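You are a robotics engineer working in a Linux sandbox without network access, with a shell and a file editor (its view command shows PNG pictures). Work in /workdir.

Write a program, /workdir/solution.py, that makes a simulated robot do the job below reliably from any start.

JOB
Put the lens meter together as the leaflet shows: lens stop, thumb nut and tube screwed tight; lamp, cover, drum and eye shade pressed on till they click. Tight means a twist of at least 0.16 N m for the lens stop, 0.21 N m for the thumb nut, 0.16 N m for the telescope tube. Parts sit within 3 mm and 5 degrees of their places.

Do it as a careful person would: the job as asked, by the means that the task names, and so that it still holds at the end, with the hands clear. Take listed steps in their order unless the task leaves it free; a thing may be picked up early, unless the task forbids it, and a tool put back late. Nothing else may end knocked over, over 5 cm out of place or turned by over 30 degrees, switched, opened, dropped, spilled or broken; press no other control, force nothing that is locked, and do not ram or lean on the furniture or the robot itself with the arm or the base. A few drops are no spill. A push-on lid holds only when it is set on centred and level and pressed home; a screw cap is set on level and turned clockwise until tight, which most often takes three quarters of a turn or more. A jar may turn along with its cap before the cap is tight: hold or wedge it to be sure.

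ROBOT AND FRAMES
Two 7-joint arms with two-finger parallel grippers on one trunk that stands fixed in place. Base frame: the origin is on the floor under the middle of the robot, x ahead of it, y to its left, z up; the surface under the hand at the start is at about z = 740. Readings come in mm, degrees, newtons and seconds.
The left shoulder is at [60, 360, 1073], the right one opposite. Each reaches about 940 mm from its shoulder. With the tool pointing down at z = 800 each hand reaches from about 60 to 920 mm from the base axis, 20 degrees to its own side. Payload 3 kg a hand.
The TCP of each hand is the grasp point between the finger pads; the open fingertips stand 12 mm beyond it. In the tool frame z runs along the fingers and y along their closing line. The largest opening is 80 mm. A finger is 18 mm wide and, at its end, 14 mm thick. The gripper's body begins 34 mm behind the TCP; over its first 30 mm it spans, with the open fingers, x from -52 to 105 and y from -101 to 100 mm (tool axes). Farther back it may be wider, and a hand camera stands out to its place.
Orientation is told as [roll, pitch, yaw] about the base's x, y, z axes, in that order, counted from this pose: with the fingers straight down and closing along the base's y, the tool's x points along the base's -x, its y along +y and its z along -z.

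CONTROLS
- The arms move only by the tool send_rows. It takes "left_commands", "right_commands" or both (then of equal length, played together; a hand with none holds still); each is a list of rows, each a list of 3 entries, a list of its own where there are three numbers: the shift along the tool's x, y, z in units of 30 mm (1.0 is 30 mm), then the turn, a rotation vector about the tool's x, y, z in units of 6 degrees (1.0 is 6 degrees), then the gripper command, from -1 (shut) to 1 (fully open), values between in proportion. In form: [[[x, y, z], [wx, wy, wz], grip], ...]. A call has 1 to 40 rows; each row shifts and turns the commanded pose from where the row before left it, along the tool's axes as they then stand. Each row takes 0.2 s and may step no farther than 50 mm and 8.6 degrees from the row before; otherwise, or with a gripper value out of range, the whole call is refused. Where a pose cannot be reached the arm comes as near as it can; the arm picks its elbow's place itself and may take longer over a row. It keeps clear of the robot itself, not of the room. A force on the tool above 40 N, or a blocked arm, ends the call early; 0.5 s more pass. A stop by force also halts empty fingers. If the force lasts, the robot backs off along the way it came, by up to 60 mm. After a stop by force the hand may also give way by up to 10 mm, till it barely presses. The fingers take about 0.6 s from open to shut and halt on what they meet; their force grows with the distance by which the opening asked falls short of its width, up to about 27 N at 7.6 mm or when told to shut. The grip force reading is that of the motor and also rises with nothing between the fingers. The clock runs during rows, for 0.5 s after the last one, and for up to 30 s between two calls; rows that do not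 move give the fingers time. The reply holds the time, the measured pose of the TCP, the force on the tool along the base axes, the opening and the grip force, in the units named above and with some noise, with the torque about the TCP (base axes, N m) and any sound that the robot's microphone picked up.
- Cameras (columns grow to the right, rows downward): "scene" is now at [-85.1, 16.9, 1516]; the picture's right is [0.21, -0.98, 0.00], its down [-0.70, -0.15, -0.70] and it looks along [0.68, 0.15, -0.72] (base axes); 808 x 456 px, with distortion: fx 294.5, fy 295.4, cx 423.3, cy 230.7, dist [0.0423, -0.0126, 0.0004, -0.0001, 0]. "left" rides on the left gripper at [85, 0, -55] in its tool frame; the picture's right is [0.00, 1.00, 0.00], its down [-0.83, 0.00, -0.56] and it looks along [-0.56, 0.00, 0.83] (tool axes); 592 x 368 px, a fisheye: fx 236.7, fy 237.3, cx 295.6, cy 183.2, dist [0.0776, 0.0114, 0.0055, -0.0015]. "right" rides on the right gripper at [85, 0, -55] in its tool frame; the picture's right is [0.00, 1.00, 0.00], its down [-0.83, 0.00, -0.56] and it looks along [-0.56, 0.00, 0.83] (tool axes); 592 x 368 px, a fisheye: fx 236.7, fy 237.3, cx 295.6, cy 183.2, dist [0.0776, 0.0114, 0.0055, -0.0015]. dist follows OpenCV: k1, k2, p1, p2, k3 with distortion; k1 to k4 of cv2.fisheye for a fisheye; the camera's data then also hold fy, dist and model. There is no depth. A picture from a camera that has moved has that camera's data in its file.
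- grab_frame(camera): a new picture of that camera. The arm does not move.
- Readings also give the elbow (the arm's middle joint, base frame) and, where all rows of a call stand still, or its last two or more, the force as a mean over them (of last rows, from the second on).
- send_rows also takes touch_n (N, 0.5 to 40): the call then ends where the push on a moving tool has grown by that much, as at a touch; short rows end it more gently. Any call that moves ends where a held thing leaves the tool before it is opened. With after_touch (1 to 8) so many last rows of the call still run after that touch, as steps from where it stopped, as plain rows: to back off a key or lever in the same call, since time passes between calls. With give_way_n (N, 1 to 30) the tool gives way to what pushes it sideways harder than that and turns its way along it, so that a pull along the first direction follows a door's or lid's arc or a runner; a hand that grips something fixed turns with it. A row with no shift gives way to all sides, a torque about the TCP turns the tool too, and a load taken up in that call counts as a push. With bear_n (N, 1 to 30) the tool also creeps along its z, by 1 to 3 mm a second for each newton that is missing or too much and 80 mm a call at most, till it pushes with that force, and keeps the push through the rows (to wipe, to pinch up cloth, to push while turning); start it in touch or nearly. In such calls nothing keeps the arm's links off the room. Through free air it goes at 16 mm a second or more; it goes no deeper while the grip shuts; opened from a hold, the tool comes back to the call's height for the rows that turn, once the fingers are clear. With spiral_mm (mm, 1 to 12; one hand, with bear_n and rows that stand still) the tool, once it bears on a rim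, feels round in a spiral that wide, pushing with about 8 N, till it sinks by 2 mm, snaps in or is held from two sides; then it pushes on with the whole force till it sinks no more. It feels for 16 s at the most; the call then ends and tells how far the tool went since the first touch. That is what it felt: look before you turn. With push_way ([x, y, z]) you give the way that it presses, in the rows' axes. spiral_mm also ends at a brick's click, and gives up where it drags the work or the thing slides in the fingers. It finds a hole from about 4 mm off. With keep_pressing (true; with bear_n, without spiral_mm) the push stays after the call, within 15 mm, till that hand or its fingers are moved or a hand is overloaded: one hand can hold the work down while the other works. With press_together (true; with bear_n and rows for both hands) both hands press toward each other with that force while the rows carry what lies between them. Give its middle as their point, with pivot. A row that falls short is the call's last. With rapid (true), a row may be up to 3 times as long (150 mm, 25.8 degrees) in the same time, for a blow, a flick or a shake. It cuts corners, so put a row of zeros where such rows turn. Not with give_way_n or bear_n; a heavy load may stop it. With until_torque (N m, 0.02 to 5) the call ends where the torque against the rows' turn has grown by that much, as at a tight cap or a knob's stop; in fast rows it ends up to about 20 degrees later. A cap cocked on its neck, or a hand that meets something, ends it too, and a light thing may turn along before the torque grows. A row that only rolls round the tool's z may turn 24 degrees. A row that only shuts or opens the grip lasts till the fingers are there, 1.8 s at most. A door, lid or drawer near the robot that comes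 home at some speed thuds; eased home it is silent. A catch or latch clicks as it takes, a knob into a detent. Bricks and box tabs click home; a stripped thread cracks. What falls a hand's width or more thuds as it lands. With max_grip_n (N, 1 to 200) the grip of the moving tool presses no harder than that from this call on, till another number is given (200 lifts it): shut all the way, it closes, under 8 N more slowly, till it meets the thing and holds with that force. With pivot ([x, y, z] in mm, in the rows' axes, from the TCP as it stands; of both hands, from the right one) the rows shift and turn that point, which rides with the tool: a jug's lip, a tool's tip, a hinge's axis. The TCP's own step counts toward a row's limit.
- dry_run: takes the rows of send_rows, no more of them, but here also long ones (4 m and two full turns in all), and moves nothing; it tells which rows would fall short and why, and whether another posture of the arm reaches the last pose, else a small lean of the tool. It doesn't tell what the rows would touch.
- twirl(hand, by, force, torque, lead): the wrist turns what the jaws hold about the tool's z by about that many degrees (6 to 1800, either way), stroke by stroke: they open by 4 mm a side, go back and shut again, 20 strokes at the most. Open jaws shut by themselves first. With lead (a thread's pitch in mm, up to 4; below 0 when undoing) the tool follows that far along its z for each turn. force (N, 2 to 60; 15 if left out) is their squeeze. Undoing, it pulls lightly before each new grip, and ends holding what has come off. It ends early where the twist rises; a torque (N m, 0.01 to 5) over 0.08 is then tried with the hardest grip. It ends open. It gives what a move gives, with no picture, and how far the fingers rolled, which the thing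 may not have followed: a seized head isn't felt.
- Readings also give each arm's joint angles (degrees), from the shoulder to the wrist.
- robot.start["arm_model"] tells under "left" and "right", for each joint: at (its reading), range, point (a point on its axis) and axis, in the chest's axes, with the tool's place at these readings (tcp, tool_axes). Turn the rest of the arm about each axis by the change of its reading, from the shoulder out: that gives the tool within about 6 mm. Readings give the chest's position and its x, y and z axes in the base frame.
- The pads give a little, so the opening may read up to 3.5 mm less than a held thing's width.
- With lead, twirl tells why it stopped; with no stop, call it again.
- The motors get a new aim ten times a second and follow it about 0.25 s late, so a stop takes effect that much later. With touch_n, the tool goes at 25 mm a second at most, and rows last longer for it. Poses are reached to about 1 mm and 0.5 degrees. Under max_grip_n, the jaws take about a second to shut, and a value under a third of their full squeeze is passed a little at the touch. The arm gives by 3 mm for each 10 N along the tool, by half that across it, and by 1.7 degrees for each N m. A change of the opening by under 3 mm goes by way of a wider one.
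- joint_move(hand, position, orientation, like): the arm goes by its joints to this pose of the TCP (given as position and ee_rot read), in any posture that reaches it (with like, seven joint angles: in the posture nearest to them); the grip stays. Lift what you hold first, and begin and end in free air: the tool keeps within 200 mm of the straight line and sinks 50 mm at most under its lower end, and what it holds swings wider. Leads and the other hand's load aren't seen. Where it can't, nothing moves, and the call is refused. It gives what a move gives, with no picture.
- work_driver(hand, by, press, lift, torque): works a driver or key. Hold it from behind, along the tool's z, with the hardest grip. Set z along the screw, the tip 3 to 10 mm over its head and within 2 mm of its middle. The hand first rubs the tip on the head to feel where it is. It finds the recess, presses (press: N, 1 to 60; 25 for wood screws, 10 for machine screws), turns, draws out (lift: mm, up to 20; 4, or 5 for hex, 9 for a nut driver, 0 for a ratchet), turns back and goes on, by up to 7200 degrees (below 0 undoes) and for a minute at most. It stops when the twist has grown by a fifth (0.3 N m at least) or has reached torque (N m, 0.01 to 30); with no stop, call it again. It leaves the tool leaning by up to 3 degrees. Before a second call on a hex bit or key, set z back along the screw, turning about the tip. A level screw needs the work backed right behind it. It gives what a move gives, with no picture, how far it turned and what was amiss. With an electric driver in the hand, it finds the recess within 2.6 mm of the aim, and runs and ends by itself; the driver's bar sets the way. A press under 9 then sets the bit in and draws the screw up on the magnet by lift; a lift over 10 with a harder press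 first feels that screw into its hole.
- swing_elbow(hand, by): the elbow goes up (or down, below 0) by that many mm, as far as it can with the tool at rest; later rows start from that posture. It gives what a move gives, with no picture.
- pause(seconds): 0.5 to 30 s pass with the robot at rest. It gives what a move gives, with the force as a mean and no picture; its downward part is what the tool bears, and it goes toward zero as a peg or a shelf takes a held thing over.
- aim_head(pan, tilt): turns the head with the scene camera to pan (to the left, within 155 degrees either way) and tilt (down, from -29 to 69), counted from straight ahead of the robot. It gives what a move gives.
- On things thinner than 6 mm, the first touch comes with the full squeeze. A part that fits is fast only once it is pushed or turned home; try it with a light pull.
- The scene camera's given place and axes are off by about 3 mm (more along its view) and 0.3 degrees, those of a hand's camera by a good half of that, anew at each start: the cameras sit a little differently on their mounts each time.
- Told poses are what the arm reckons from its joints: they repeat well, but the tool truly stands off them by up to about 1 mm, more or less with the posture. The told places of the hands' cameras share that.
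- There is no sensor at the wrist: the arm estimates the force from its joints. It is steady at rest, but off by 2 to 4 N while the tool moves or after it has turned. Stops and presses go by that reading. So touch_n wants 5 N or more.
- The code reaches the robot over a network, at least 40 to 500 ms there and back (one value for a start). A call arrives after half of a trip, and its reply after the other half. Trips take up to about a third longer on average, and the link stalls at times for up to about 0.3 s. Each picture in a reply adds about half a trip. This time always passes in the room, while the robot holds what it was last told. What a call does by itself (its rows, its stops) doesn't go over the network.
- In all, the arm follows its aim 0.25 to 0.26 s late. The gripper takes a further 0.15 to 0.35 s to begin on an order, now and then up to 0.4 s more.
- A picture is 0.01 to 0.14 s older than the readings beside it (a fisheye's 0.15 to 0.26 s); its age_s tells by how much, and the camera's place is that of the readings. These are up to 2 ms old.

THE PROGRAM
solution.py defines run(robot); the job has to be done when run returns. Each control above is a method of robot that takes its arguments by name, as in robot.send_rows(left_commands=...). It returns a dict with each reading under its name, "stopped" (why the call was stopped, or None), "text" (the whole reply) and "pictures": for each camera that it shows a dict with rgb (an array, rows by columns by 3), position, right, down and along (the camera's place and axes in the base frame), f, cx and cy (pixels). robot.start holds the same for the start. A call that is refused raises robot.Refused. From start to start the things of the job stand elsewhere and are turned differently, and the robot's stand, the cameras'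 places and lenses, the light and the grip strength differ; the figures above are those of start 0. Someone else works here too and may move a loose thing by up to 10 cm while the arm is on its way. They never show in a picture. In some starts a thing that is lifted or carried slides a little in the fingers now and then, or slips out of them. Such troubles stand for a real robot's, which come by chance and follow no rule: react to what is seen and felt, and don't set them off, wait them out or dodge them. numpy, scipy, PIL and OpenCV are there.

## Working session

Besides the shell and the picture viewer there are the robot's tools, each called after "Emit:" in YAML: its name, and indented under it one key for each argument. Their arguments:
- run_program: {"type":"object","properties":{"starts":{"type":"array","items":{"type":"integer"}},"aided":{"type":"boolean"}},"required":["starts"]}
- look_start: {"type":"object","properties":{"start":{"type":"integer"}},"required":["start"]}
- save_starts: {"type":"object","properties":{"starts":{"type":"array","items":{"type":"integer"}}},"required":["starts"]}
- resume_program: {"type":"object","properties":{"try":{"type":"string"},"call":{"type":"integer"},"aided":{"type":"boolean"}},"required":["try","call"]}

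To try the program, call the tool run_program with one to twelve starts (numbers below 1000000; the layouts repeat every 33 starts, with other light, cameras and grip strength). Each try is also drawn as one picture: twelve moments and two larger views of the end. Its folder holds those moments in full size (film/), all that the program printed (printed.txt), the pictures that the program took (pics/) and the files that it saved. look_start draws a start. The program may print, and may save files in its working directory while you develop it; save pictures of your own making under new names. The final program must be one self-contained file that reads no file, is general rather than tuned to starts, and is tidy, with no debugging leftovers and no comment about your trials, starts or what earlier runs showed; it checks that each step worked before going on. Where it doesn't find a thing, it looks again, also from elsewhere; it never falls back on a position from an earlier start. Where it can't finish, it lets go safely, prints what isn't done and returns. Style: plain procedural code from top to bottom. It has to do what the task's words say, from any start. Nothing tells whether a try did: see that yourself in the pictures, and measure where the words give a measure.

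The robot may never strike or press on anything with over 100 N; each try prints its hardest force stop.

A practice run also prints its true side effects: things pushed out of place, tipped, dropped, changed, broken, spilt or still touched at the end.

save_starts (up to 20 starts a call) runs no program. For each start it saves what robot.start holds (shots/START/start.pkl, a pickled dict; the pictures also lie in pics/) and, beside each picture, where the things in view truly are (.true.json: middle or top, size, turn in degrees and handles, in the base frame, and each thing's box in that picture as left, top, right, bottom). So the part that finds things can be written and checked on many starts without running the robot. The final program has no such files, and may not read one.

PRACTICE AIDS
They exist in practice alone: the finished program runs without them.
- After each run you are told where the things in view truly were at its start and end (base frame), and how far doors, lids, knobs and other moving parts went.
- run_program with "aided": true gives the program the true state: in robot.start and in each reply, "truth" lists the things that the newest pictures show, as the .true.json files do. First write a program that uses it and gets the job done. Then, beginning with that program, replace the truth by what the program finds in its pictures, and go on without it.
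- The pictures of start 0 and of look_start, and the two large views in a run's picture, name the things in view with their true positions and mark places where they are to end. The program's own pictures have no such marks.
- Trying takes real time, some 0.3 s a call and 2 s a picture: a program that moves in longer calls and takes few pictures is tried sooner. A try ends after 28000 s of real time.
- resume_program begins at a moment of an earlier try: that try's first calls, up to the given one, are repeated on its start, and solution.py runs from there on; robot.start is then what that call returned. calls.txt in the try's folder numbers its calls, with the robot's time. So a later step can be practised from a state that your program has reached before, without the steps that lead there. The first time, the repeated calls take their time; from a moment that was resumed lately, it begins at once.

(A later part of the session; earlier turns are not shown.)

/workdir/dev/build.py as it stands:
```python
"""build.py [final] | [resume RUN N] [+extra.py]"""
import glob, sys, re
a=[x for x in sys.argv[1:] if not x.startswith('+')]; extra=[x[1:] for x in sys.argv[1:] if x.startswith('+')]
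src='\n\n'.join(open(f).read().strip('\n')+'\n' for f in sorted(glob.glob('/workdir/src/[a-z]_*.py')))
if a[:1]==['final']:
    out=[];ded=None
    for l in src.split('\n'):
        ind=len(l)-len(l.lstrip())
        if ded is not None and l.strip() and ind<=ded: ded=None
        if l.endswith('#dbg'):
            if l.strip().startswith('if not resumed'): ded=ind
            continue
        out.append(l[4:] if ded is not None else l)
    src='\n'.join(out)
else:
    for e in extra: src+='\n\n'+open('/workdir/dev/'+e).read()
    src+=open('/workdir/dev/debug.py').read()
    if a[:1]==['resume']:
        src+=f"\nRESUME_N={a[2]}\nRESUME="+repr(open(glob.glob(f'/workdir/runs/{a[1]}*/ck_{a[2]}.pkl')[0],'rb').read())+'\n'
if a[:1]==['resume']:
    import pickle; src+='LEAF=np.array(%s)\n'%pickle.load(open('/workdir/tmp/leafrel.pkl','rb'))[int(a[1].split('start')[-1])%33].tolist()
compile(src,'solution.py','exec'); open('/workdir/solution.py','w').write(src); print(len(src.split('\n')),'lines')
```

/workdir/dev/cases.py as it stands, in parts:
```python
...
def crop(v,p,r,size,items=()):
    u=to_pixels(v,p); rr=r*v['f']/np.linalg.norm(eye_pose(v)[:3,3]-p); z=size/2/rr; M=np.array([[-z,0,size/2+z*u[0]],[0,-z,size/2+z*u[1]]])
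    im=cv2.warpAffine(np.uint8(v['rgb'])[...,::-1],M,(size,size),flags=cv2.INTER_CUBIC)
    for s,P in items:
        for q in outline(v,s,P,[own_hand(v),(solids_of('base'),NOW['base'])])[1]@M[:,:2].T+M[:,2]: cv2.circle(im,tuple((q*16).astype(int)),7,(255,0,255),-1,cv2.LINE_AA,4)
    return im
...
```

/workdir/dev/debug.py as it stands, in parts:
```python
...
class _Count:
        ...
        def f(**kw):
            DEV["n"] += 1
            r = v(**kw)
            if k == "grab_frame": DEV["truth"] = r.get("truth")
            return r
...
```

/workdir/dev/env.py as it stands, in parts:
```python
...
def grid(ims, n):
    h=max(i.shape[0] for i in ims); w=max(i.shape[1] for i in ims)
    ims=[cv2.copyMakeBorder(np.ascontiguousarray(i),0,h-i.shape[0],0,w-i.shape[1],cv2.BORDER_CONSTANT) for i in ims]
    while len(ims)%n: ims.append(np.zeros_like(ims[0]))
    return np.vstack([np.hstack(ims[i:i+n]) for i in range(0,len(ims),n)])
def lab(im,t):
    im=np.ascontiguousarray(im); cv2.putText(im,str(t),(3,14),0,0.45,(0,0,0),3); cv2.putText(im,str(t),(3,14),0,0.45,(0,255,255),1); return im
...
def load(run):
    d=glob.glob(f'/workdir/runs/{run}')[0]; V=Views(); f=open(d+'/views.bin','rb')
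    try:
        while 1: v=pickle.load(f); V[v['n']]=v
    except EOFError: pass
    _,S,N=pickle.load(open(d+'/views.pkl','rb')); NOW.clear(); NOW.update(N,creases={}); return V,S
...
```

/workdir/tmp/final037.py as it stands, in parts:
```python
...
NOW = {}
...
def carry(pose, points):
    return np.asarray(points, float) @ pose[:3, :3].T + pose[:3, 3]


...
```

```bash
cd /workdir && ls -d runs/039* && grep -v "  base\|maybe\|lead" runs/039_start200/log.txt | cut -c1-150 | head -80; cat tmp/t28a.txt; echo; cat tmp/t28b.txt; grep -n "fitted, home" solution.py
```

```text
runs/039_start200
base scores [np.float64(0.62)]
  inspect [676.44  50.97 938.  ] 20
found shade 0.76 [721.  40. 891.] up [-0.52  0.   -0.86]
missing []
shade #29 t=996.9 left pitch 18->-53 yaw -173->180 w38 cost 15.8  VIA [ 483.51 -240.74]
  above 0.72 [0.92 0.56]
  near 0.47 [0.06 0.28]
  width 33.2 off [ 0.29  0.12 -0.45] [ 0.09  0.07 -0.03]
    #43 touch; line 
    #50 touch; line 
  tamp [0.43 0.52 0.4 ]
shade #52 t=1067.5 right pitch -37->41 yaw -0->36 w38 cost 4.0  
  above 0.76 [-1.03  4.15]
  near 0.71 [-0.03  0.05]
  width 35.2 off [ 0.35 -0.01  0.56] [ 0.11 -0.16 -0.01]
  in hand 0.66 [ 0.01 -0.05  0.01] -0.0 35.2
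  down [ 0.15 -0.   -0.64] [-0.2  0.3 -0.2]  
    #75 touch; line {'heard': 'snap'}
  tamp [0.34 0.08 0.49]
  seated 0.78 0.78 [ 0.7  0.7 -2. ]
    #82 touch; line 
  tamp [ 0.95 -0.16 -0.16]
    #87 touch; line 
  tamp [ 0.76  1.33 -0.83]
  tamp [ 0.51  0.57 -2.11]
RESULT [] 0
END real 281 cpu 29 clock 1171.8 calls 102 pics 17
0 3.1@-32 2.0@-16 1.2@0 | 2 3.2@-32 2.0@-16 1.4@-8 | 4 2.5@-24 1.9@-16 1.2@0 | 6 3.5@24 1.9@16 1.5@16 | 8 3.2@-32 2.0@-16 1.2@0 | 10 2.6@-24 2.0@-16 1.2@0 | 12 3.2@-32 2.1@-16 1.2@0 | 14 3.5@-32 2.0@-16 1.3@0 | 16 2.5@-24 1.9@-16 1.2@0 | 18 2.5@-24 2.0@-16 1.2@0 | 20 3.2@-32 2.0@-16 1.2@0 | 22 3.4@-32 1.9@16 1.5@16 | 24 3.2@-32 2.0@-16 1.2@0 | 26 2.5@-24 2.0@-16 1.2@0 | 28 2.9@-24 2.1@-16 1.5@-8 | 30 2.7@-24 2.1@-16 1.2@0 | 32 3.2@-32 2.1@-16 1.2@0 | 
1 3.7@-32 2.2@16 1.4@0 | 3 3.1@-32 2.0@-16 1.2@0 | 5 3.3@-32 1.9@-16 1.2@0 | 7 3.2@-32 2.1@-16 1.2@0 | 9 3.1@-32 1.9@-16 1.2@0 | 11 2.8@-32 2.2@-16 1.3@0 | 13 2.7@-24 2.1@-16 1.2@0 | 15 3.3@-32 2.0@-16 1.2@0 | 17 3.1@-32 2.1@-16 1.2@0 | 19 3.2@-32 2.0@-16 1.2@0 | 21 3.4@-32 1.9@-16 1.2@0 | 23 2.8@-24 2.1@-16 1.2@0 | 25 3.2@-32 2.0@-16 1.2@0 | 27 2.6@-24 2.1@-16 1.3@0 | 29 3.3@-32 2.0@-16 1.2@0 | 31 3.4@-32 2.1@-16 1.6@-16 | 2092:    fitted, home = NOW["fitted"], False
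```

```bash
cd /workdir/dev && cat > t29.py <<'E'
from cases import *
V,S=load('039_start200'); ns=sorted(V)[-3:]; B=NOW['base']
ims=[lab(crop(V[n],carry(B,(58,-35,90)),42,340),n) for n in ns]
fs=sorted(glob.glob('/workdir/runs/037_start208/pics/*.png'),key=lambda f:int(f.split('/')[-1].split('_')[0]))
ims.append(lab(cv2.imread(fs[-1])[::-1,::-1][:340,126:466].copy(),'208'))
cv2.imwrite('/workdir/tmp/a.png',grid(ims,4))
E
python t29.py; python build.py final; cd ..; python dev/lint.py; diff tmp/final037.py solution.py; awk 'length>120' solution.py | wc -l
```

```text
2185 lines
unused run
ask UNDEFINED {'refusal'}
views_from UNDEFINED {'setback'}
assemble UNDEFINED {'setback'}
run UNDEFINED {'setback'}
blank runs 0 words []
1457,1459c1457,1460
<         if not grips(kind, pose, standing_up):
<             useful += [rest for rest in lying if grips(kind, rest, standing_up) and grips(kind, pose, rest)]
<         useful.append(max(lying, key=lambda rest: rest[2, :3] @ pose[2, :3]))
---
>         own = max(lying, key=lambda rest: rest[2, :3] @ pose[2, :3])
>         if not grips(kind, own, standing_up):
>             useful += [rest for rest in lying if grips(kind, rest, standing_up) and grips(kind, own, rest)]
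>         useful.append(own)
1544c1545
<                mat=None, base=None, loose=[], traces=[], placed=None, fitted=[], undone=[],
---
>                mat=None, base=None, loose=[], traces=[], placed=None, jolted=False, fitted=[], undone=[],
2021c2022
<     """Whether the hand that has just let go of a part sees it at this pose on the meter."""
---
>     """Whether the hand over the meter sees a part at this pose on it."""
2044c2045
<     NOW["placed"] = None
---
>     NOW.update(placed=None, jolted=True)
2048a2050,2059
> def press_back(kind, seat):
>     """Press on a part that only rests in its hole, in case it has come up; tell whether it is then home."""
>     fitted, home = NOW["fitted"], False
>     NOW["fitted"] = [other for other in fitted if other != (kind, seat)]
>     with contextlib.suppress(Setback):
>         home = any(abs(tamp(kind, shift(*seat), force)) < 3 for force in (9, 9, 14))
>     NOW["fitted"] = fitted
>     return home
> 
> 
2095a2107,2108
>         if move["seats"] and kind == "shade" and NOW["jolted"]:
>             press_back(*NOW["fitted"][-1])
2151a2165,2172
> def check_pins():
>     """See that the pins are still in their holes; feel for those that are not seen, and for all after a jolt."""
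>     seats = [seat for kind, seat in NOW["fitted"] if kind == "pin"]
>     for seat in [seat for seat in seats if NOW["jolted"] or not on_seat("pin", shift(*seat))]:
>         if not press_back("pin", seat):
>             NOW["undone"].append("a pin is not felt to be home")
> 
> 
2155a2177
>         check_pins()
0
```

View /workdir/tmp/a.png

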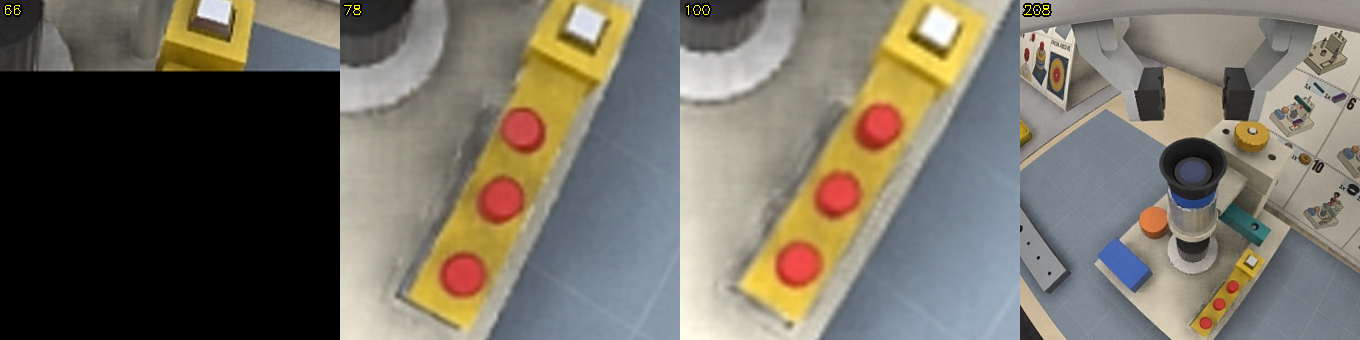

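```bash
cd /workdir && cp solution.py tmp/final040.py && rm -rf tmp/src040 && cp -r src tmp/src040 && python -c "import ast;ast.parse(open('solution.py').read());print('ok')" && wc -l solution.py && python dev/lint.py | tail -8
```

```text
ok
2184 solution.py
unused run
ask UNDEFINED {'refusal'}
views_from UNDEFINED {'setback'}
assemble UNDEFINED {'setback'}
run UNDEFINED {'setback'}
blank runs 0 words []
```

Emit:
run_program:
  starts: [231,232,233,237,240,242,210,213,216,220,223,228]

```text
start 231: the program ran to its end; ended at 1216 s after 634 calls; force stops 0; side effects: none; picture: runs/040_start231/film.png
truly, at the start (base frame, mm): meter base middle [733.0, 152.0, 823.0], turned -86.0 degrees; battery middle [831.0, 274.0, 764.0], turned 104.0 degrees; battery middle [522.0, 260.0, 764.0], turned 116.0 degrees; axis wheel middle [654.0, 454.0, 746.0], turned 101.0 degrees; marker pad middle [583.0, 125.0, 747.0], turned -143.0 degrees; lens table middle [912.0, 357.0, 749.0], turned 20.0 degrees; marker arm middle [580.0, 14.0, 750.0], turned -55.0 degrees; marker pin middle [691.0, -25.0, 753.0], turned 165.0 degrees; marker pin middle [645.0, 10.0, 753.0], turned 149.0 degrees; marker pin middle [761.0, 361.0, 753.0], turned 177.0 degrees; telescope bridge middle [713.0, -104.0, 753.0], turned 86.0 degrees; eyepiece middle [740.0, -15.0, 756.0], turned 162.0 degrees; battery cover middle [724.0, 280.0, 751.0], turned -11.0 degrees; target lamp middle [891.0, 476.0, 752.0], turned 133.0 degrees; lens stop middle [579.0, 187.0, 762.0], turned -115.0 degrees; power drum middle [705.0, 378.0, 750.0], turned 167.0 degrees
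truly, at the end (base frame, mm): meter base middle [734.0, 152.0, 823.0], turned -87.0 degrees; axis wheel middle [728.0, 152.0, 786.0], turned 74.0 degrees; marker pad middle [696.0, 93.0, 787.0], turned -87.0 degrees; lens table middle [764.0, 154.0, 837.0], turned -87.0 degrees; marker arm middle [709.0, 93.0, 821.0], turned -87.0 degrees; marker pin middle [677.0, 92.0, 823.0], turned 128.0 degrees; marker pin middle [696.0, 93.0, 824.0], turned 123.0 degrees; marker pin middle [715.0, 94.0, 824.0], turned 180.0 degrees; telescope bridge middle [767.0, 154.0, 878.0], turned -87.0 degrees; eyepiece middle [727.0, 152.0, 913.0], turned 85.0 degrees; battery cover middle [663.0, 191.0, 792.0], turned 93.0 degrees; lens stop middle [727.0, 152.0, 815.0], turned -112.0 degrees; power drum middle [720.0, 206.0, 790.0], turned 110.0 degrees; thumb nut middle [805.0, 157.0, 898.0], turned 175.0 degrees; telescope tube middle [727.0, 152.0, 889.0], turned -47.0 degrees; eye shade middle [727.0, 152.0, 931.0], turned 86.0 degrees
All done.

start 232: the program ran to its end; ended at 1384 s after 637 calls; force stops 0; side effects: none; picture: runs/040_start232/film.png
truly, at the start (base frame, mm): meter base middle [666.0, -42.0, 823.0], turned 7.0 degrees; battery middle [526.0, 63.0, 764.0], turned 158.0 degrees; battery middle [549.0, 16.0, 764.0], turned -114.0 degrees; axis wheel middle [784.0, 194.0, 746.0], turned -68.0 degrees; marker pad middle [601.0, 109.0, 747.0], turned 154.0 degrees; lens table middle [741.0, 331.0, 749.0], turned -175.0 degrees; marker arm middle [505.0, -100.0, 750.0], turned 98.0 degrees; marker pin middle [706.0, 264.0, 753.0], turned -70.0 degrees; marker pin middle [684.0, 132.0, 753.0], turned -171.0 degrees; marker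 pin middle [716.0, 106.0, 753.0], turned 36.0 degrees; telescope bridge middle [624.0, -334.0, 753.0], turned -2.0 degrees; eyepiece middle [509.0, -161.0, 756.0], turned 129.0 degrees; battery cover middle [509.0, -47.0, 751.0], turned 2.0 degrees; target lamp middle [574.0, 356.0, 752.0], turned 41.0 degrees; lens stop middle [582.0, 231.0, 762.0], turned -71.0 degrees; power drum middle [638.0, 190.0, 750.0], turned 98.0 degrees
truly, at the end (base frame, mm): meter base middle [666.0, -42.0, 823.0], turned 7.0 degrees; axis wheel middle [667.0, -49.0, 786.0], turned -51.0 degrees; marker pad middle [729.0, -76.0, 787.0], turned 7.0 degrees; lens table middle [663.0, -13.0, 837.0], turned -173.0 degrees; marker arm middle [727.0, -63.0, 821.0], turned 7.0 degrees; marker pin middle [726.0, -58.0, 824.0], turned -150.0 degrees; marker pin middle [729.0, -77.0, 824.0], turned 166.0 degrees; marker pin middle [731.0, -96.0, 823.0], turned 30.0 degrees; telescope bridge middle [662.0, -10.0, 878.0], turned 7.0 degrees; eyepiece middle [667.0, -50.0, 913.0], turned 136.0 degrees; battery cover middle [632.0, -116.0, 792.0], turned -173.0 degrees; lens stop middle [667.0, -49.0, 815.0], turned -54.0 degrees; power drum middle [614.0, -60.0, 790.0], turned 136.0 degrees; thumb nut middle [657.0, 28.0, 898.0], turned -131.0 degrees; telescope tube middle [667.0, -50.0, 889.0], turned 157.0 degrees; eye shade middle [667.0, -50.0, 931.0], turned -44.0 degrees
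Setback: the pin slipped.
All done.

start 233: the program ran to its end; ended at 1002 s after 582 calls; force stops 0; side effects: none; picture: runs/040_start233/film.png
truly, at the start (base frame, mm): meter base middle [684.0, 52.0, 823.0], turned -84.0 degrees; battery middle [499.0, 422.0, 764.0], turned 35.0 degrees; battery middle [511.0, 55.0, 764.0], turned -148.0 degrees; axis wheel middle [788.0, 217.0, 746.0], turned 126.0 degrees; marker pad middle [836.0, 331.0, 747.0], turned -120.0 degrees; lens table middle [625.0, 202.0, 749.0], turned 26.0 degrees; marker arm middle [502.0, -311.0, 750.0], turned 89.0 degrees; marker pin middle [686.0, 262.0, 753.0], turned 175.0 degrees; marker pin middle [478.0, 124.0, 753.0], turned -109.0 degrees; marker pin middle [482.0, -79.0, 753.0], turned -152.0 degrees; telescope bridge middle [685.0, -141.0, 753.0], turned -80.0 degrees; eyepiece middle [545.0, -54.0, 756.0], turned 79.0 degrees; battery cover middle [761.0, 305.0, 751.0], turned 41.0 degrees; target lamp middle [650.0, 330.0, 752.0], turned 6.0 degrees; lens stop middle [602.0, 342.0, 762.0], turned -152.0 degrees; power drum middle [538.0, 120.0, 750.0], turned 110.0 degrees
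truly, at the end (base frame, mm): meter base middle [684.0, 52.0, 823.0], turned -84.0 degrees; axis wheel middle [678.0, 51.0, 786.0], turned 163.0 degrees; marker pad middle [649.0, -9.0, 787.0], turned -83.0 degrees; lens table middle [714.0, 55.0, 837.0], turned 97.0 degrees; marker arm middle [663.0, -8.0, 821.0], turned -84.0 degrees; marker pin middle [630.0, -12.0, 823.0], turned -163.0 degrees; marker pin middle [667.0, -8.0, 824.0], turned -138.0 degrees; marker pin middle [649.0, -10.0, 824.0], turned -163.0 degrees; telescope bridge middle [718.0, 56.0, 878.0], turned -84.0 degrees; eyepiece middle [677.0, 52.0, 913.0], turned 76.0 degrees; battery cover middle [611.0, 88.0, 792.0], turned 96.0 degrees; lens stop middle [677.0, 52.0, 815.0], turned -175.0 degrees; power drum middle [667.0, 105.0, 790.0], turned 86.0 degrees; thumb nut middle [755.0, 60.0, 898.0], turned -168.0 degrees; telescope tube middle [678.0, 52.0, 889.0], turned -61.0 degrees; eye shade middle [677.0, 52.0, 931.0], turned -141.0 degrees
All done.

start 237: the program ran to its end; ended at 3208 s after 1259 calls; force stops 0; side effects: none; picture: runs/040_start237/film.png
truly, at the start (base frame, mm): meter base middle [616.0, -343.0, 823.0], turned 91.0 degrees; battery middle [602.0, -79.0, 764.0], turned 174.0 degrees; battery middle [698.0, -224.0, 764.0], turned 174.0 degrees; axis wheel middle [760.0, -187.0, 746.0], turned -173.0 degrees; marker pad middle [778.0, -12.0, 747.0], turned 69.0 degrees; lens table middle [535.0, -85.0, 749.0], turned 66.0 degrees; marker arm middle [464.0, -418.0, 750.0], turned -146.0 degrees; marker pin middle [521.0, -231.0, 753.0], turned 140.0 degrees; marker pin middle [487.0, -308.0, 753.0], turned 13.0 degrees; marker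 pin middle [618.0, -132.0, 753.0], turned -121.0 degrees; telescope bridge middle [607.0, -587.0, 753.0], turned 177.0 degrees; eyepiece middle [613.0, -697.0, 756.0], turned 140.0 degrees; battery cover middle [569.0, -208.0, 751.0], turned -113.0 degrees; target lamp middle [709.0, -49.0, 752.0], turned -89.0 degrees; lens stop middle [607.0, -21.0, 762.0], turned -79.0 degrees; power drum middle [635.0, -189.0, 750.0], turned -111.0 degrees
truly, at the end (base frame, mm): meter base middle [616.0, -343.0, 823.0], turned 91.0 degrees; axis wheel middle [622.0, -342.0, 786.0], turned 48.0 degrees; marker pad middle [657.0, -284.0, 787.0], turned 91.0 degrees; lens table middle [586.0, -344.0, 837.0], turned 91.0 degrees; marker arm middle [643.0, -284.0, 821.0], turned 91.0 degrees; marker pin middle [657.0, -284.0, 824.0], turned 160.0 degrees; marker pin middle [676.0, -284.0, 823.0], turned -157.0 degrees; marker pin middle [638.0, -284.0, 824.0], turned -150.0 degrees; telescope bridge middle [583.0, -343.0, 878.0], turned 91.0 degrees; eyepiece middle [623.0, -343.0, 913.0], turned 171.0 degrees; battery cover middle [686.0, -384.0, 792.0], turned -89.0 degrees; lens stop middle [623.0, -343.0, 815.0], turned -88.0 degrees; power drum middle [628.0, -396.0, 790.0], turned 130.0 degrees; thumb nut middle [545.0, -344.0, 898.0], turned 45.0 degrees; telescope tube middle [623.0, -343.0, 889.0], turned -25.0 degrees; eye shade middle [623.0, -343.0, 931.0], turned 1.0 degrees
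Setback: the table sits askew in the fingers.
Setback: the table slipped.
Setback: the pad slipped.
Setback: the bridge slipped.
Setback: the tube slipped.
Setback: no tube is in sight.
Setback: no tube is in sight.
All done.

start 240: the program ran to its end; ended at 1242 s after 753 calls; force stops 0; side effects: none; picture: runs/040_start240/film.png
truly, at the start (base frame, mm): meter base middle [788.0, -17.0, 823.0], turned -87.0 degrees; battery middle [930.0, 258.0, 764.0], turned -127.0 degrees; battery middle [662.0, 278.0, 764.0], turned -35.0 degrees; axis wheel middle [779.0, 246.0, 746.0], turned 82.0 degrees; marker pad middle [816.0, 126.0, 747.0], turned -84.0 degrees; lens table middle [628.0, 338.0, 749.0], turned 2.0 degrees; marker arm middle [592.0, 30.0, 750.0], turned 151.0 degrees; marker pin middle [705.0, 87.0, 753.0], turned 123.0 degrees; marker pin middle [689.0, 191.0, 753.0], turned 100.0 degrees; telescope bridge middle [711.0, -225.0, 753.0], turned 96.0 degrees; eyepiece middle [598.0, -306.0, 756.0], turned 167.0 degrees; battery cover middle [634.0, -108.0, 751.0], turned 162.0 degrees; target lamp middle [648.0, 53.0, 752.0], turned 79.0 degrees; lens stop middle [738.0, 165.0, 762.0], turned 127.0 degrees; power drum middle [885.0, 118.0, 750.0], turned -100.0 degrees; thumb nut middle [747.0, -336.0, 747.0], turned -87.0 degrees
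truly, at the end (base frame, mm): meter base middle [789.0, -18.0, 823.0], turned -88.0 degrees; axis wheel middle [783.0, -18.0, 786.0], turned 163.0 degrees; marker pad middle [749.0, -77.0, 787.0], turned -88.0 degrees; lens table middle [820.0, -17.0, 837.0], turned -88.0 degrees; marker arm middle [763.0, -76.0, 821.0], turned -88.0 degrees; marker pin middle [730.0, -77.0, 823.0], turned 73.0 degrees; marker pin middle [767.0, -76.0, 824.0], turned 45.0 degrees; marker pin middle [749.0, -77.0, 824.0], turned 112.0 degrees; telescope bridge middle [822.0, -17.0, 878.0], turned -88.0 degrees; eyepiece middle [782.0, -19.0, 913.0], turned 178.0 degrees; battery cover middle [719.0, 23.0, 792.0], turned -89.0 degrees; lens stop middle [782.0, -18.0, 815.0], turned 128.0 degrees; power drum middle [776.0, 36.0, 790.0], turned -108.0 degrees; thumb nut middle [860.0, -16.0, 898.0], turned 85.0 degrees; telescope tube middle [782.0, -19.0, 889.0], turned 34.0 degrees; eye shade middle [782.0, -19.0, 931.0], turned 157.0 degrees
All done.

start 242: the program ran to its end; ended at 1433 s after 734 calls; force stops 0; side effects: none; picture: runs/040_start242/film.png
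truly, at the start (base frame, mm): meter base middle [511.0, 232.0, 823.0], turned -89.0 degrees; battery middle [533.0, 347.0, 764.0], turned -175.0 degrees; battery middle [504.0, 431.0, 764.0], turned 54.0 degrees; axis wheel middle [353.0, 213.0, 746.0], turned 180.0 degrees; marker pad middle [601.0, 497.0, 747.0], turned -115.0 degrees; lens table middle [709.0, 457.0, 749.0], turned 120.0 degrees; marker arm middle [495.0, 94.0, 750.0], turned -94.0 degrees; marker pin middle [317.0, 328.0, 753.0], turned -35.0 degrees; marker pin middle [542.0, 411.0, 753.0], turned -8.0 degrees; telescope bridge middle [487.0, 20.0, 753.0], turned 81.0 degrees; eyepiece middle [366.0, -5.0, 756.0], turned 37.0 degrees; battery cover middle [444.0, 501.0, 751.0], turned 95.0 degrees; target lamp middle [385.0, 139.0, 752.0], turned 105.0 degrees; lens stop middle [454.0, 393.0, 762.0], turned -154.0 degrees; power drum middle [608.0, 110.0, 750.0], turned 169.0 degrees; thumb nut middle [407.0, -143.0, 747.0], turned -15.0 degrees
truly, at the end (base frame, mm): meter base middle [512.0, 232.0, 823.0], turned -90.0 degrees; axis wheel middle [506.0, 232.0, 786.0], turned 129.0 degrees; marker pad middle [471.0, 175.0, 787.0], turned -90.0 degrees; lens table middle [543.0, 232.0, 837.0], turned 90.0 degrees; marker arm middle [484.0, 174.0, 821.0], turned -90.0 degrees; marker pin middle [489.0, 175.0, 824.0], turned -64.0 degrees; marker pin middle [451.0, 175.0, 823.0], turned 0.0 degrees; marker pin middle [470.0, 175.0, 824.0], turned -48.0 degrees; telescope bridge middle [546.0, 232.0, 878.0], turned -90.0 degrees; eyepiece middle [505.0, 232.0, 913.0], turned 37.0 degrees; battery cover middle [443.0, 275.0, 792.0], turned 90.0 degrees; lens stop middle [505.0, 232.0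, 815.0], turned -44.0 degrees; power drum middle [501.0, 286.0, 790.0], turned 40.0 degrees; thumb nut middle [583.0, 232.0, 898.0], turned -28.0 degrees; telescope tube middle [505.0, 232.0, 889.0], turned 167.0 degrees; eye shade middle [505.0, 232.0, 931.0], turned -150.0 degrees
All done.

start 210: the program ran to its end; ended at 1262 s after 641 calls; force stops 0; side effects: none; picture: runs/040_start210/film.png
truly, at the start (base frame, mm): meter base middle [684.0, 31.0, 823.0], turned -96.0 degrees; battery middle [543.0, 159.0, 764.0], turned -159.0 degrees; battery middle [678.0, 351.0, 764.0], turned 30.0 degrees; axis wheel middle [611.0, 271.0, 746.0], turned -79.0 degrees; marker pad middle [690.0, 272.0, 747.0], turned -114.0 degrees; lens table middle [828.0, 356.0, 749.0], turned 180.0 degrees; marker arm middle [520.0, 20.0, 750.0], turned 17.0 degrees; marker pin middle [788.0, 214.0, 753.0], turned 154.0 degrees; marker pin middle [469.0, 262.0, 753.0], turned -61.0 degrees; marker pin middle [469.0, 50.0, 753.0], turned -109.0 degrees; telescope bridge middle [553.0, -133.0, 753.0], turned 89.0 degrees; eyepiece middle [658.0, -282.0, 756.0], turned -105.0 degrees; battery cover middle [746.0, 167.0, 751.0], turned -78.0 degrees; target lamp middle [865.0, 228.0, 752.0], turned 40.0 degrees; lens stop middle [628.0, 387.0, 762.0], turned 176.0 degrees; power drum middle [622.0, 153.0, 750.0], turned -17.0 degrees
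truly, at the end (base frame, mm): meter base middle [684.0, 31.0, 823.0], turned -96.0 degrees; axis wheel middle [678.0, 32.0, 786.0], turned 35.0 degrees; marker pad middle [636.0, -22.0, 787.0], turned -96.0 degrees; lens table middle [714.0, 28.0, 837.0], turned 84.0 degrees; marker arm middle [651.0, -23.0, 821.0], turned -96.0 degrees; marker pin middle [655.0, -24.0, 824.0], turned 148.0 degrees; marker pin middle [617.0, -20.0, 823.0], turned -58.0 degrees; marker pin middle [636.0, -22.0, 824.0], turned -75.0 degrees; telescope bridge middle [718.0, 28.0, 878.0], turned -96.0 degrees; eyepiece middle [678.0, 32.0, 913.0], turned -101.0 degrees; battery cover middle [620.0, 81.0, 792.0], turned -96.0 degrees; lens stop middle [677.0, 32.0, 815.0], turned 151.0 degrees; power drum middle [679.0, 86.0, 790.0], turned -3.0 degrees; thumb nut middle [755.0, 24.0, 898.0], turned 104.0 degrees; telescope tube middle [678.0, 32.0, 889.0], turned 13.0 degrees; eye shade middle [678.0, 32.0, 931.0], turned 31.0 degrees
Setback: the lamp is not where it was.
All done.

start 213: the program ran to its end; ended at 1066 s after 576 calls; force stops 0; side effects: none; picture: runs/040_start213/film.png
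truly, at the start (base frame, mm): meter base middle [640.0, -113.0, 823.0], turned -91.0 degrees; battery middle [701.0, 123.0, 764.0], turned 50.0 degrees; battery middle [544.0, 216.0, 764.0], turned 127.0 degrees; axis wheel middle [764.0, 38.0, 746.0], turned -8.0 degrees; marker pad middle [499.0, -53.0, 747.0], turned 59.0 degrees; lens table middle [811.0, 153.0, 749.0], turned -159.0 degrees; marker arm middle [704.0, -378.0, 750.0], turned -95.0 degrees; marker pin middle [632.0, 6.0, 753.0], turned 126.0 degrees; marker pin middle [585.0, 236.0, 753.0], turned -154.0 degrees; marker pin middle [689.0, 186.0, 753.0], turned -91.0 degrees; telescope bridge middle [616.0, -474.0, 753.0], turned 11.0 degrees; eyepiece middle [493.0, -428.0, 756.0], turned -94.0 degrees; battery cover middle [622.0, 50.0, 751.0], turned -171.0 degrees; target lamp middle [650.0, 171.0, 752.0], turned -176.0 degrees; lens stop middle [578.0, 167.0, 762.0], turned -18.0 degrees; power drum middle [695.0, -282.0, 750.0], turned 134.0 degrees
truly, at the end (base frame, mm): meter base middle [640.0, -113.0, 823.0], turned -91.0 degrees; axis wheel middle [632.0, -112.0, 786.0], turned 19.0 degrees; marker pad middle [596.0, -170.0, 787.0], turned 88.0 degrees; lens table middle [669.0, -113.0, 837.0], turned 88.0 degrees; marker arm middle [610.0, -170.0, 821.0], turned -91.0 degrees; marker pin middle [577.0, -169.0, 823.0], turned -152.0 degrees; marker pin middle [596.0, -170.0, 824.0], turned -141.0 degrees; marker pin middle [615.0, -170.0, 824.0], turned -102.0 degrees; telescope bridge middle [673.0, -114.0, 878.0], turned -90.0 degrees; eyepiece middle [633.0, -113.0, 913.0], turned -64.0 degrees; battery cover middle [571.0, -68.0, 792.0], turned -91.0 degrees; lens stop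 middle [633.0, -112.0, 815.0], turned -18.0 degrees; power drum middle [630.0, -58.0, 790.0], turned -78.0 degrees; thumb nut middle [710.0, -114.0, 898.0], turned 144.0 degrees; telescope tube middle [633.0, -114.0, 889.0], turned -170.0 degrees; eye shade middle [633.0, -113.0, 931.0], turned 121.0 degrees
All done.

start 216: the program ran to its end; ended at 1050 s after 622 calls; force stops 0; side effects: none; picture: runs/040_start216/film.png
truly, at the start (base frame, mm): meter base middle [678.0, -22.0, 823.0], turned -87.0 degrees; battery middle [566.0, 212.0, 764.0], turned -29.0 degrees; battery middle [523.0, 66.0, 764.0], turned 110.0 degrees; axis wheel middle [523.0, -32.0, 746.0], turned 65.0 degrees; marker pad middle [658.0, 341.0, 747.0], turned -17.0 degrees; lens table middle [868.0, 229.0, 749.0], turned 147.0 degrees; marker arm middle [664.0, -129.0, 750.0], turned -90.0 degrees; marker pin middle [746.0, 86.0, 753.0], turned 85.0 degrees; marker pin middle [612.0, -163.0, 753.0], turned -131.0 degrees; marker pin middle [574.0, 283.0, 753.0], turned 160.0 degrees; telescope bridge middle [577.0, -236.0, 753.0], turned -90.0 degrees; eyepiece middle [681.0, -183.0, 756.0], turned -7.0 degrees; battery cover middle [610.0, 130.0, 751.0], turned 56.0 degrees; target lamp middle [639.0, 266.0, 752.0], turned 54.0 degrees; lens stop middle [810.0, 113.0, 762.0], turned -7.0 degrees; power drum middle [656.0, 212.0, 750.0], turned -145.0 degrees
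truly, at the end (base frame, mm): meter base middle [678.0, -22.0, 823.0], turned -87.0 degrees; axis wheel middle [671.0, -22.0, 786.0], turned 67.0 degrees; marker pad middle [638.0, -81.0, 787.0], turned -87.0 degrees; lens table middle [708.0, -21.0, 837.0], turned 93.0 degrees; marker arm middle [652.0, -81.0, 821.0], turned -87.0 degrees; marker pin middle [619.0, -83.0, 823.0], turned 166.0 degrees; marker pin middle [657.0, -80.0, 824.0], turned -168.0 degrees; marker pin middle [638.0, -82.0, 824.0], turned 172.0 degrees; telescope bridge middle [711.0, -20.0, 878.0], turned -87.0 degrees; eyepiece middle [671.0, -22.0, 913.0], turned -45.0 degrees; battery cover middle [607.0, 18.0, 792.0], turned 92.0 degrees; target lamp middle [671.0, -22.0, 805.0], turned 77.0 degrees; lens stop middle [671.0, -22.0, 815.0], turned 26.0 degrees; power drum middle [664.0, 32.0, 790.0], turned 167.0 degrees; thumb nut middle [748.0, -18.0, 898.0], turned -56.0 degrees; telescope tube middle [671.0, -22.0, 889.0], turned -13.0 degrees
Setback: the nut is not where it was.
All done.

start 220: the program ran to its end; ended at 1058 s after 611 calls; force stops 0; side effects: none; picture: runs/040_start220/film.png
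truly, at the start (base frame, mm): meter base middle [527.0, -356.0, 823.0], turned 96.0 degrees; battery middle [540.0, -96.0, 764.0], turned -84.0 degrees; battery middle [644.0, -232.0, 764.0], turned -153.0 degrees; axis wheel middle [517.0, -486.0, 746.0], turned -88.0 degrees; marker pad middle [756.0, -26.0, 747.0], turned -18.0 degrees; lens table middle [691.0, -114.0, 749.0], turned 146.0 degrees; marker arm middle [689.0, -346.0, 750.0], turned -177.0 degrees; marker pin middle [582.0, -103.0, 753.0], turned 85.0 degrees; marker pin middle [636.0, -177.0, 753.0], turned -113.0 degrees; marker pin middle [469.0, -29.0, 753.0], turned -47.0 degrees; telescope bridge middle [585.0, -574.0, 753.0], turned -95.0 degrees; eyepiece middle [683.0, -693.0, 756.0], turned 45.0 degrees; battery cover middle [452.0, -564.0, 751.0], turned 121.0 degrees; target lamp middle [571.0, -238.0, 752.0], turned -58.0 degrees; lens stop middle [528.0, -46.0, 762.0], turned 20.0 degrees; power drum middle [754.0, -246.0, 750.0], turned 155.0 degrees
truly, at the end (base frame, mm): meter base middle [526.0, -356.0, 823.0], turned 95.0 degrees; battery middle [598.0, -381.0, 772.0], turned 172.0 degrees; battery middle [600.0, -404.0, 772.0], turned -148.0 degrees; axis wheel middle [533.0, -355.0, 786.0], turned -33.0 degrees; marker pad middle [562.0, -295.0, 787.0], turned 95.0 degrees; lens table middle [496.0, -359.0, 837.0], turned 95.0 degrees; marker arm middle [549.0, -296.0, 821.0], turned 95.0 degrees; marker pin middle [563.0, -295.0, 824.0], turned 51.0 degrees; marker pin middle [544.0, -296.0, 824.0], turned -137.0 degrees; marker pin middle [582.0, -292.0, 823.0], turned -132.0 degrees; telescope bridge middle [493.0, -359.0, 878.0], turned 95.0 degrees; eyepiece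 middle [533.0, -355.0, 913.0], turned 81.0 degrees; battery cover middle [599.0, -392.0, 792.0], turned -85.0 degrees; target lamp middle [533.0, -356.0, 805.0], turned 167.0 degrees; lens stop middle [533.0, -356.0, 815.0], turned -35.0 degrees; power drum middle [542.0, -409.0, 790.0], turned 20.0 degrees
All done.

start 223: the program ran to its end; ended at 1606 s after 716 calls; force stops 0; side effects: none; picture: runs/040_start223/film.png
truly, at the start (base frame, mm): meter base middle [714.0, -10.0, 823.0], turned -90.0 degrees; battery middle [764.0, 112.0, 764.0], turned -39.0 degrees; battery middle [536.0, -75.0, 764.0], turned 1.0 degrees; axis wheel middle [653.0, 222.0, 746.0], turned -115.0 degrees; marker pad middle [847.0, 132.0, 747.0], turned 33.0 degrees; lens table middle [836.0, 257.0, 749.0], turned -125.0 degrees; marker arm middle [651.0, -149.0, 750.0], turned 67.0 degrees; marker pin middle [560.0, 19.0, 753.0], turned 178.0 degrees; marker pin middle [545.0, -45.0, 753.0], turned -80.0 degrees; marker pin middle [831.0, -87.0, 753.0], turned -157.0 degrees; telescope bridge middle [614.0, -240.0, 753.0], turned -102.0 degrees; eyepiece middle [640.0, -417.0, 756.0], turned 173.0 degrees; battery cover middle [697.0, 150.0, 751.0], turned 174.0 degrees; target lamp middle [705.0, 329.0, 752.0], turned -47.0 degrees; lens stop middle [760.0, 243.0, 762.0], turned -36.0 degrees; power drum middle [761.0, 162.0, 750.0], turned -90.0 degrees
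truly, at the end (base frame, mm): meter base middle [714.0, -10.0, 823.0], turned -90.0 degrees; axis wheel middle [707.0, -10.0, 786.0], turned 180.0 degrees; marker pad middle [672.0, -67.0, 787.0], turned 90.0 degrees; lens table middle [744.0, -10.0, 837.0], turned 90.0 degrees; marker arm middle [686.0, -68.0, 821.0], turned -90.0 degrees; marker pin middle [672.0, -68.0, 824.0], turned 178.0 degrees; marker pin middle [691.0, -67.0, 824.0], turned -70.0 degrees; marker pin middle [653.0, -68.0, 823.0], turned -152.0 degrees; telescope bridge middle [748.0, -10.0, 878.0], turned -91.0 degrees; eyepiece middle [707.0, -10.0, 913.0], turned -147.0 degrees; battery cover middle [645.0, 33.0, 792.0], turned -91.0 degrees; lens stop middle [707.0, -10.0, 815.0], turned -57.0 degrees; power drum middle [703.0, 44.0, 790.0], turned -90.0 degrees; thumb nut middle [785.0, -10.0, 898.0], turned 49.0 degrees; telescope tube middle [707.0, -9.0, 889.0], turned 157.0 degrees; eye shade middle [707.0, -10.0, 931.0], turned 143.0 degrees
Setback: the wheel is not where it was.
Setback: the pin is not where it was.
All done.

start 228: the program ran to its end; ended at 1104 s after 632 calls; force stops 0; side effects: none; picture: runs/040_start228/film.png
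truly, at the start (base frame, mm): meter base middle [614.0, 40.0, 823.0], turned -90.0 degrees; battery middle [738.0, 269.0, 764.0], turned -24.0 degrees; battery middle [542.0, 347.0, 764.0], turned 86.0 degrees; axis wheel middle [585.0, 286.0, 746.0], turned 33.0 degrees; marker pad middle [556.0, 188.0, 747.0], turned 16.0 degrees; lens table middle [782.0, 129.0, 749.0], turned 12.0 degrees; marker arm middle [475.0, -94.0, 750.0], turned 24.0 degrees; marker pin middle [461.0, 127.0, 753.0], turned -29.0 degrees; marker pin middle [714.0, 332.0, 753.0], turned 78.0 degrees; marker pin middle [468.0, 10.0, 753.0], turned 138.0 degrees; telescope bridge middle [549.0, -193.0, 753.0], turned -88.0 degrees; eyepiece middle [501.0, -270.0, 756.0], turned 30.0 degrees; battery cover middle [649.0, 173.0, 751.0], turned 155.0 degrees; target lamp middle [420.0, 272.0, 752.0], turned 146.0 degrees; lens stop middle [801.0, 254.0, 762.0], turned -71.0 degrees; power drum middle [467.0, 74.0, 750.0], turned -117.0 degrees
truly, at the end (base frame, mm): meter base middle [614.0, 40.0, 823.0], turned -90.0 degrees; axis wheel middle [608.0, 40.0, 786.0], turned 153.0 degrees; marker pad middle [572.0, -18.0, 787.0], turned 90.0 degrees; lens table middle [645.0, 40.0, 837.0], turned -90.0 degrees; marker arm middle [586.0, -18.0, 821.0], turned -90.0 degrees; marker pin middle [553.0, -18.0, 823.0], turned 51.0 degrees; marker pin middle [572.0, -17.0, 824.0], turned 38.0 degrees; marker pin middle [591.0, -18.0, 824.0], turned 128.0 degrees; telescope bridge middle [647.0, 40.0, 878.0], turned -90.0 degrees; eyepiece middle [607.0, 39.0, 913.0], turned 60.0 degrees; battery cover middle [545.0, 83.0, 792.0], turned -90.0 degrees; lens stop middle [607.0, 40.0, 815.0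], turned -91.0 degrees; power drum middle [603.0, 94.0, 790.0], turned -147.0 degrees; thumb nut middle [685.0, 40.0, 898.0], turned 11.0 degrees; telescope tube middle [607.0, 40.0, 889.0], turned -148.0 degrees; eye shade middle [607.0, 39.0, 931.0], turned -72.0 degrees
Setback: the nut is not where it was.
All done.
```

```bash
cd /workdir && cat dev/last.py | head -40; ls runs/040_start220 runs/040_start220/film; ls runs/040_start220/pics | tail -8; ls runs/040_start216/pics | tail -8; cmp solution.py tmp/final040.py && echo same
```

```text
"""last.py PREFIX -> tmp/a.png: last hand picture of each run"""
import sys,glob,cv2,numpy as np
ims=[]
for d in sorted(glob.glob(f'/workdir/runs/{sys.argv[1]}_*')):
    f=sorted(glob.glob(d+'/pics/*.png'),key=lambda f:int(f.split('/')[-1].split('_')[0]))[-1]
    im=cv2.imread(f)[::-1,::-1][40:368,130:462].copy(); im=cv2.resize(im,None,fx=1.3,fy=1.3,interpolation=cv2.INTER_CUBIC)
    cv2.putText(im,d.split('/')[-1]+' '+f.split('/')[-1],(4,16),0,0.5,(0,255,255),1); ims.append(im)
while len(ims)%4: ims.append(0*ims[0])
cv2.imwrite('/workdir/tmp/a.png',np.vstack([np.hstack(ims[i:i+4]) for i in range(0,len(ims),4)]))
runs/040_start220:
calls.txt
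film
film.png
pics
printed.txt
solution.py

runs/040_start220/film:
00_0s.png
01_64s.png
02_90s.png
03_132s.png
04_198s.png
05_249s.png
06_348s.png
07_430s.png
08_595s.png
09_818s.png
10_907s.png
11_1058s.png
658_right.json
658_right.png
659_right.json
659_right.png
660_right.json
660_right.png
661_right.json
661_right.png
670_right.json
670_right.png
671_right.json
671_right.png
672_right.json
672_right.png
673_right.json
673_right.png
same
```

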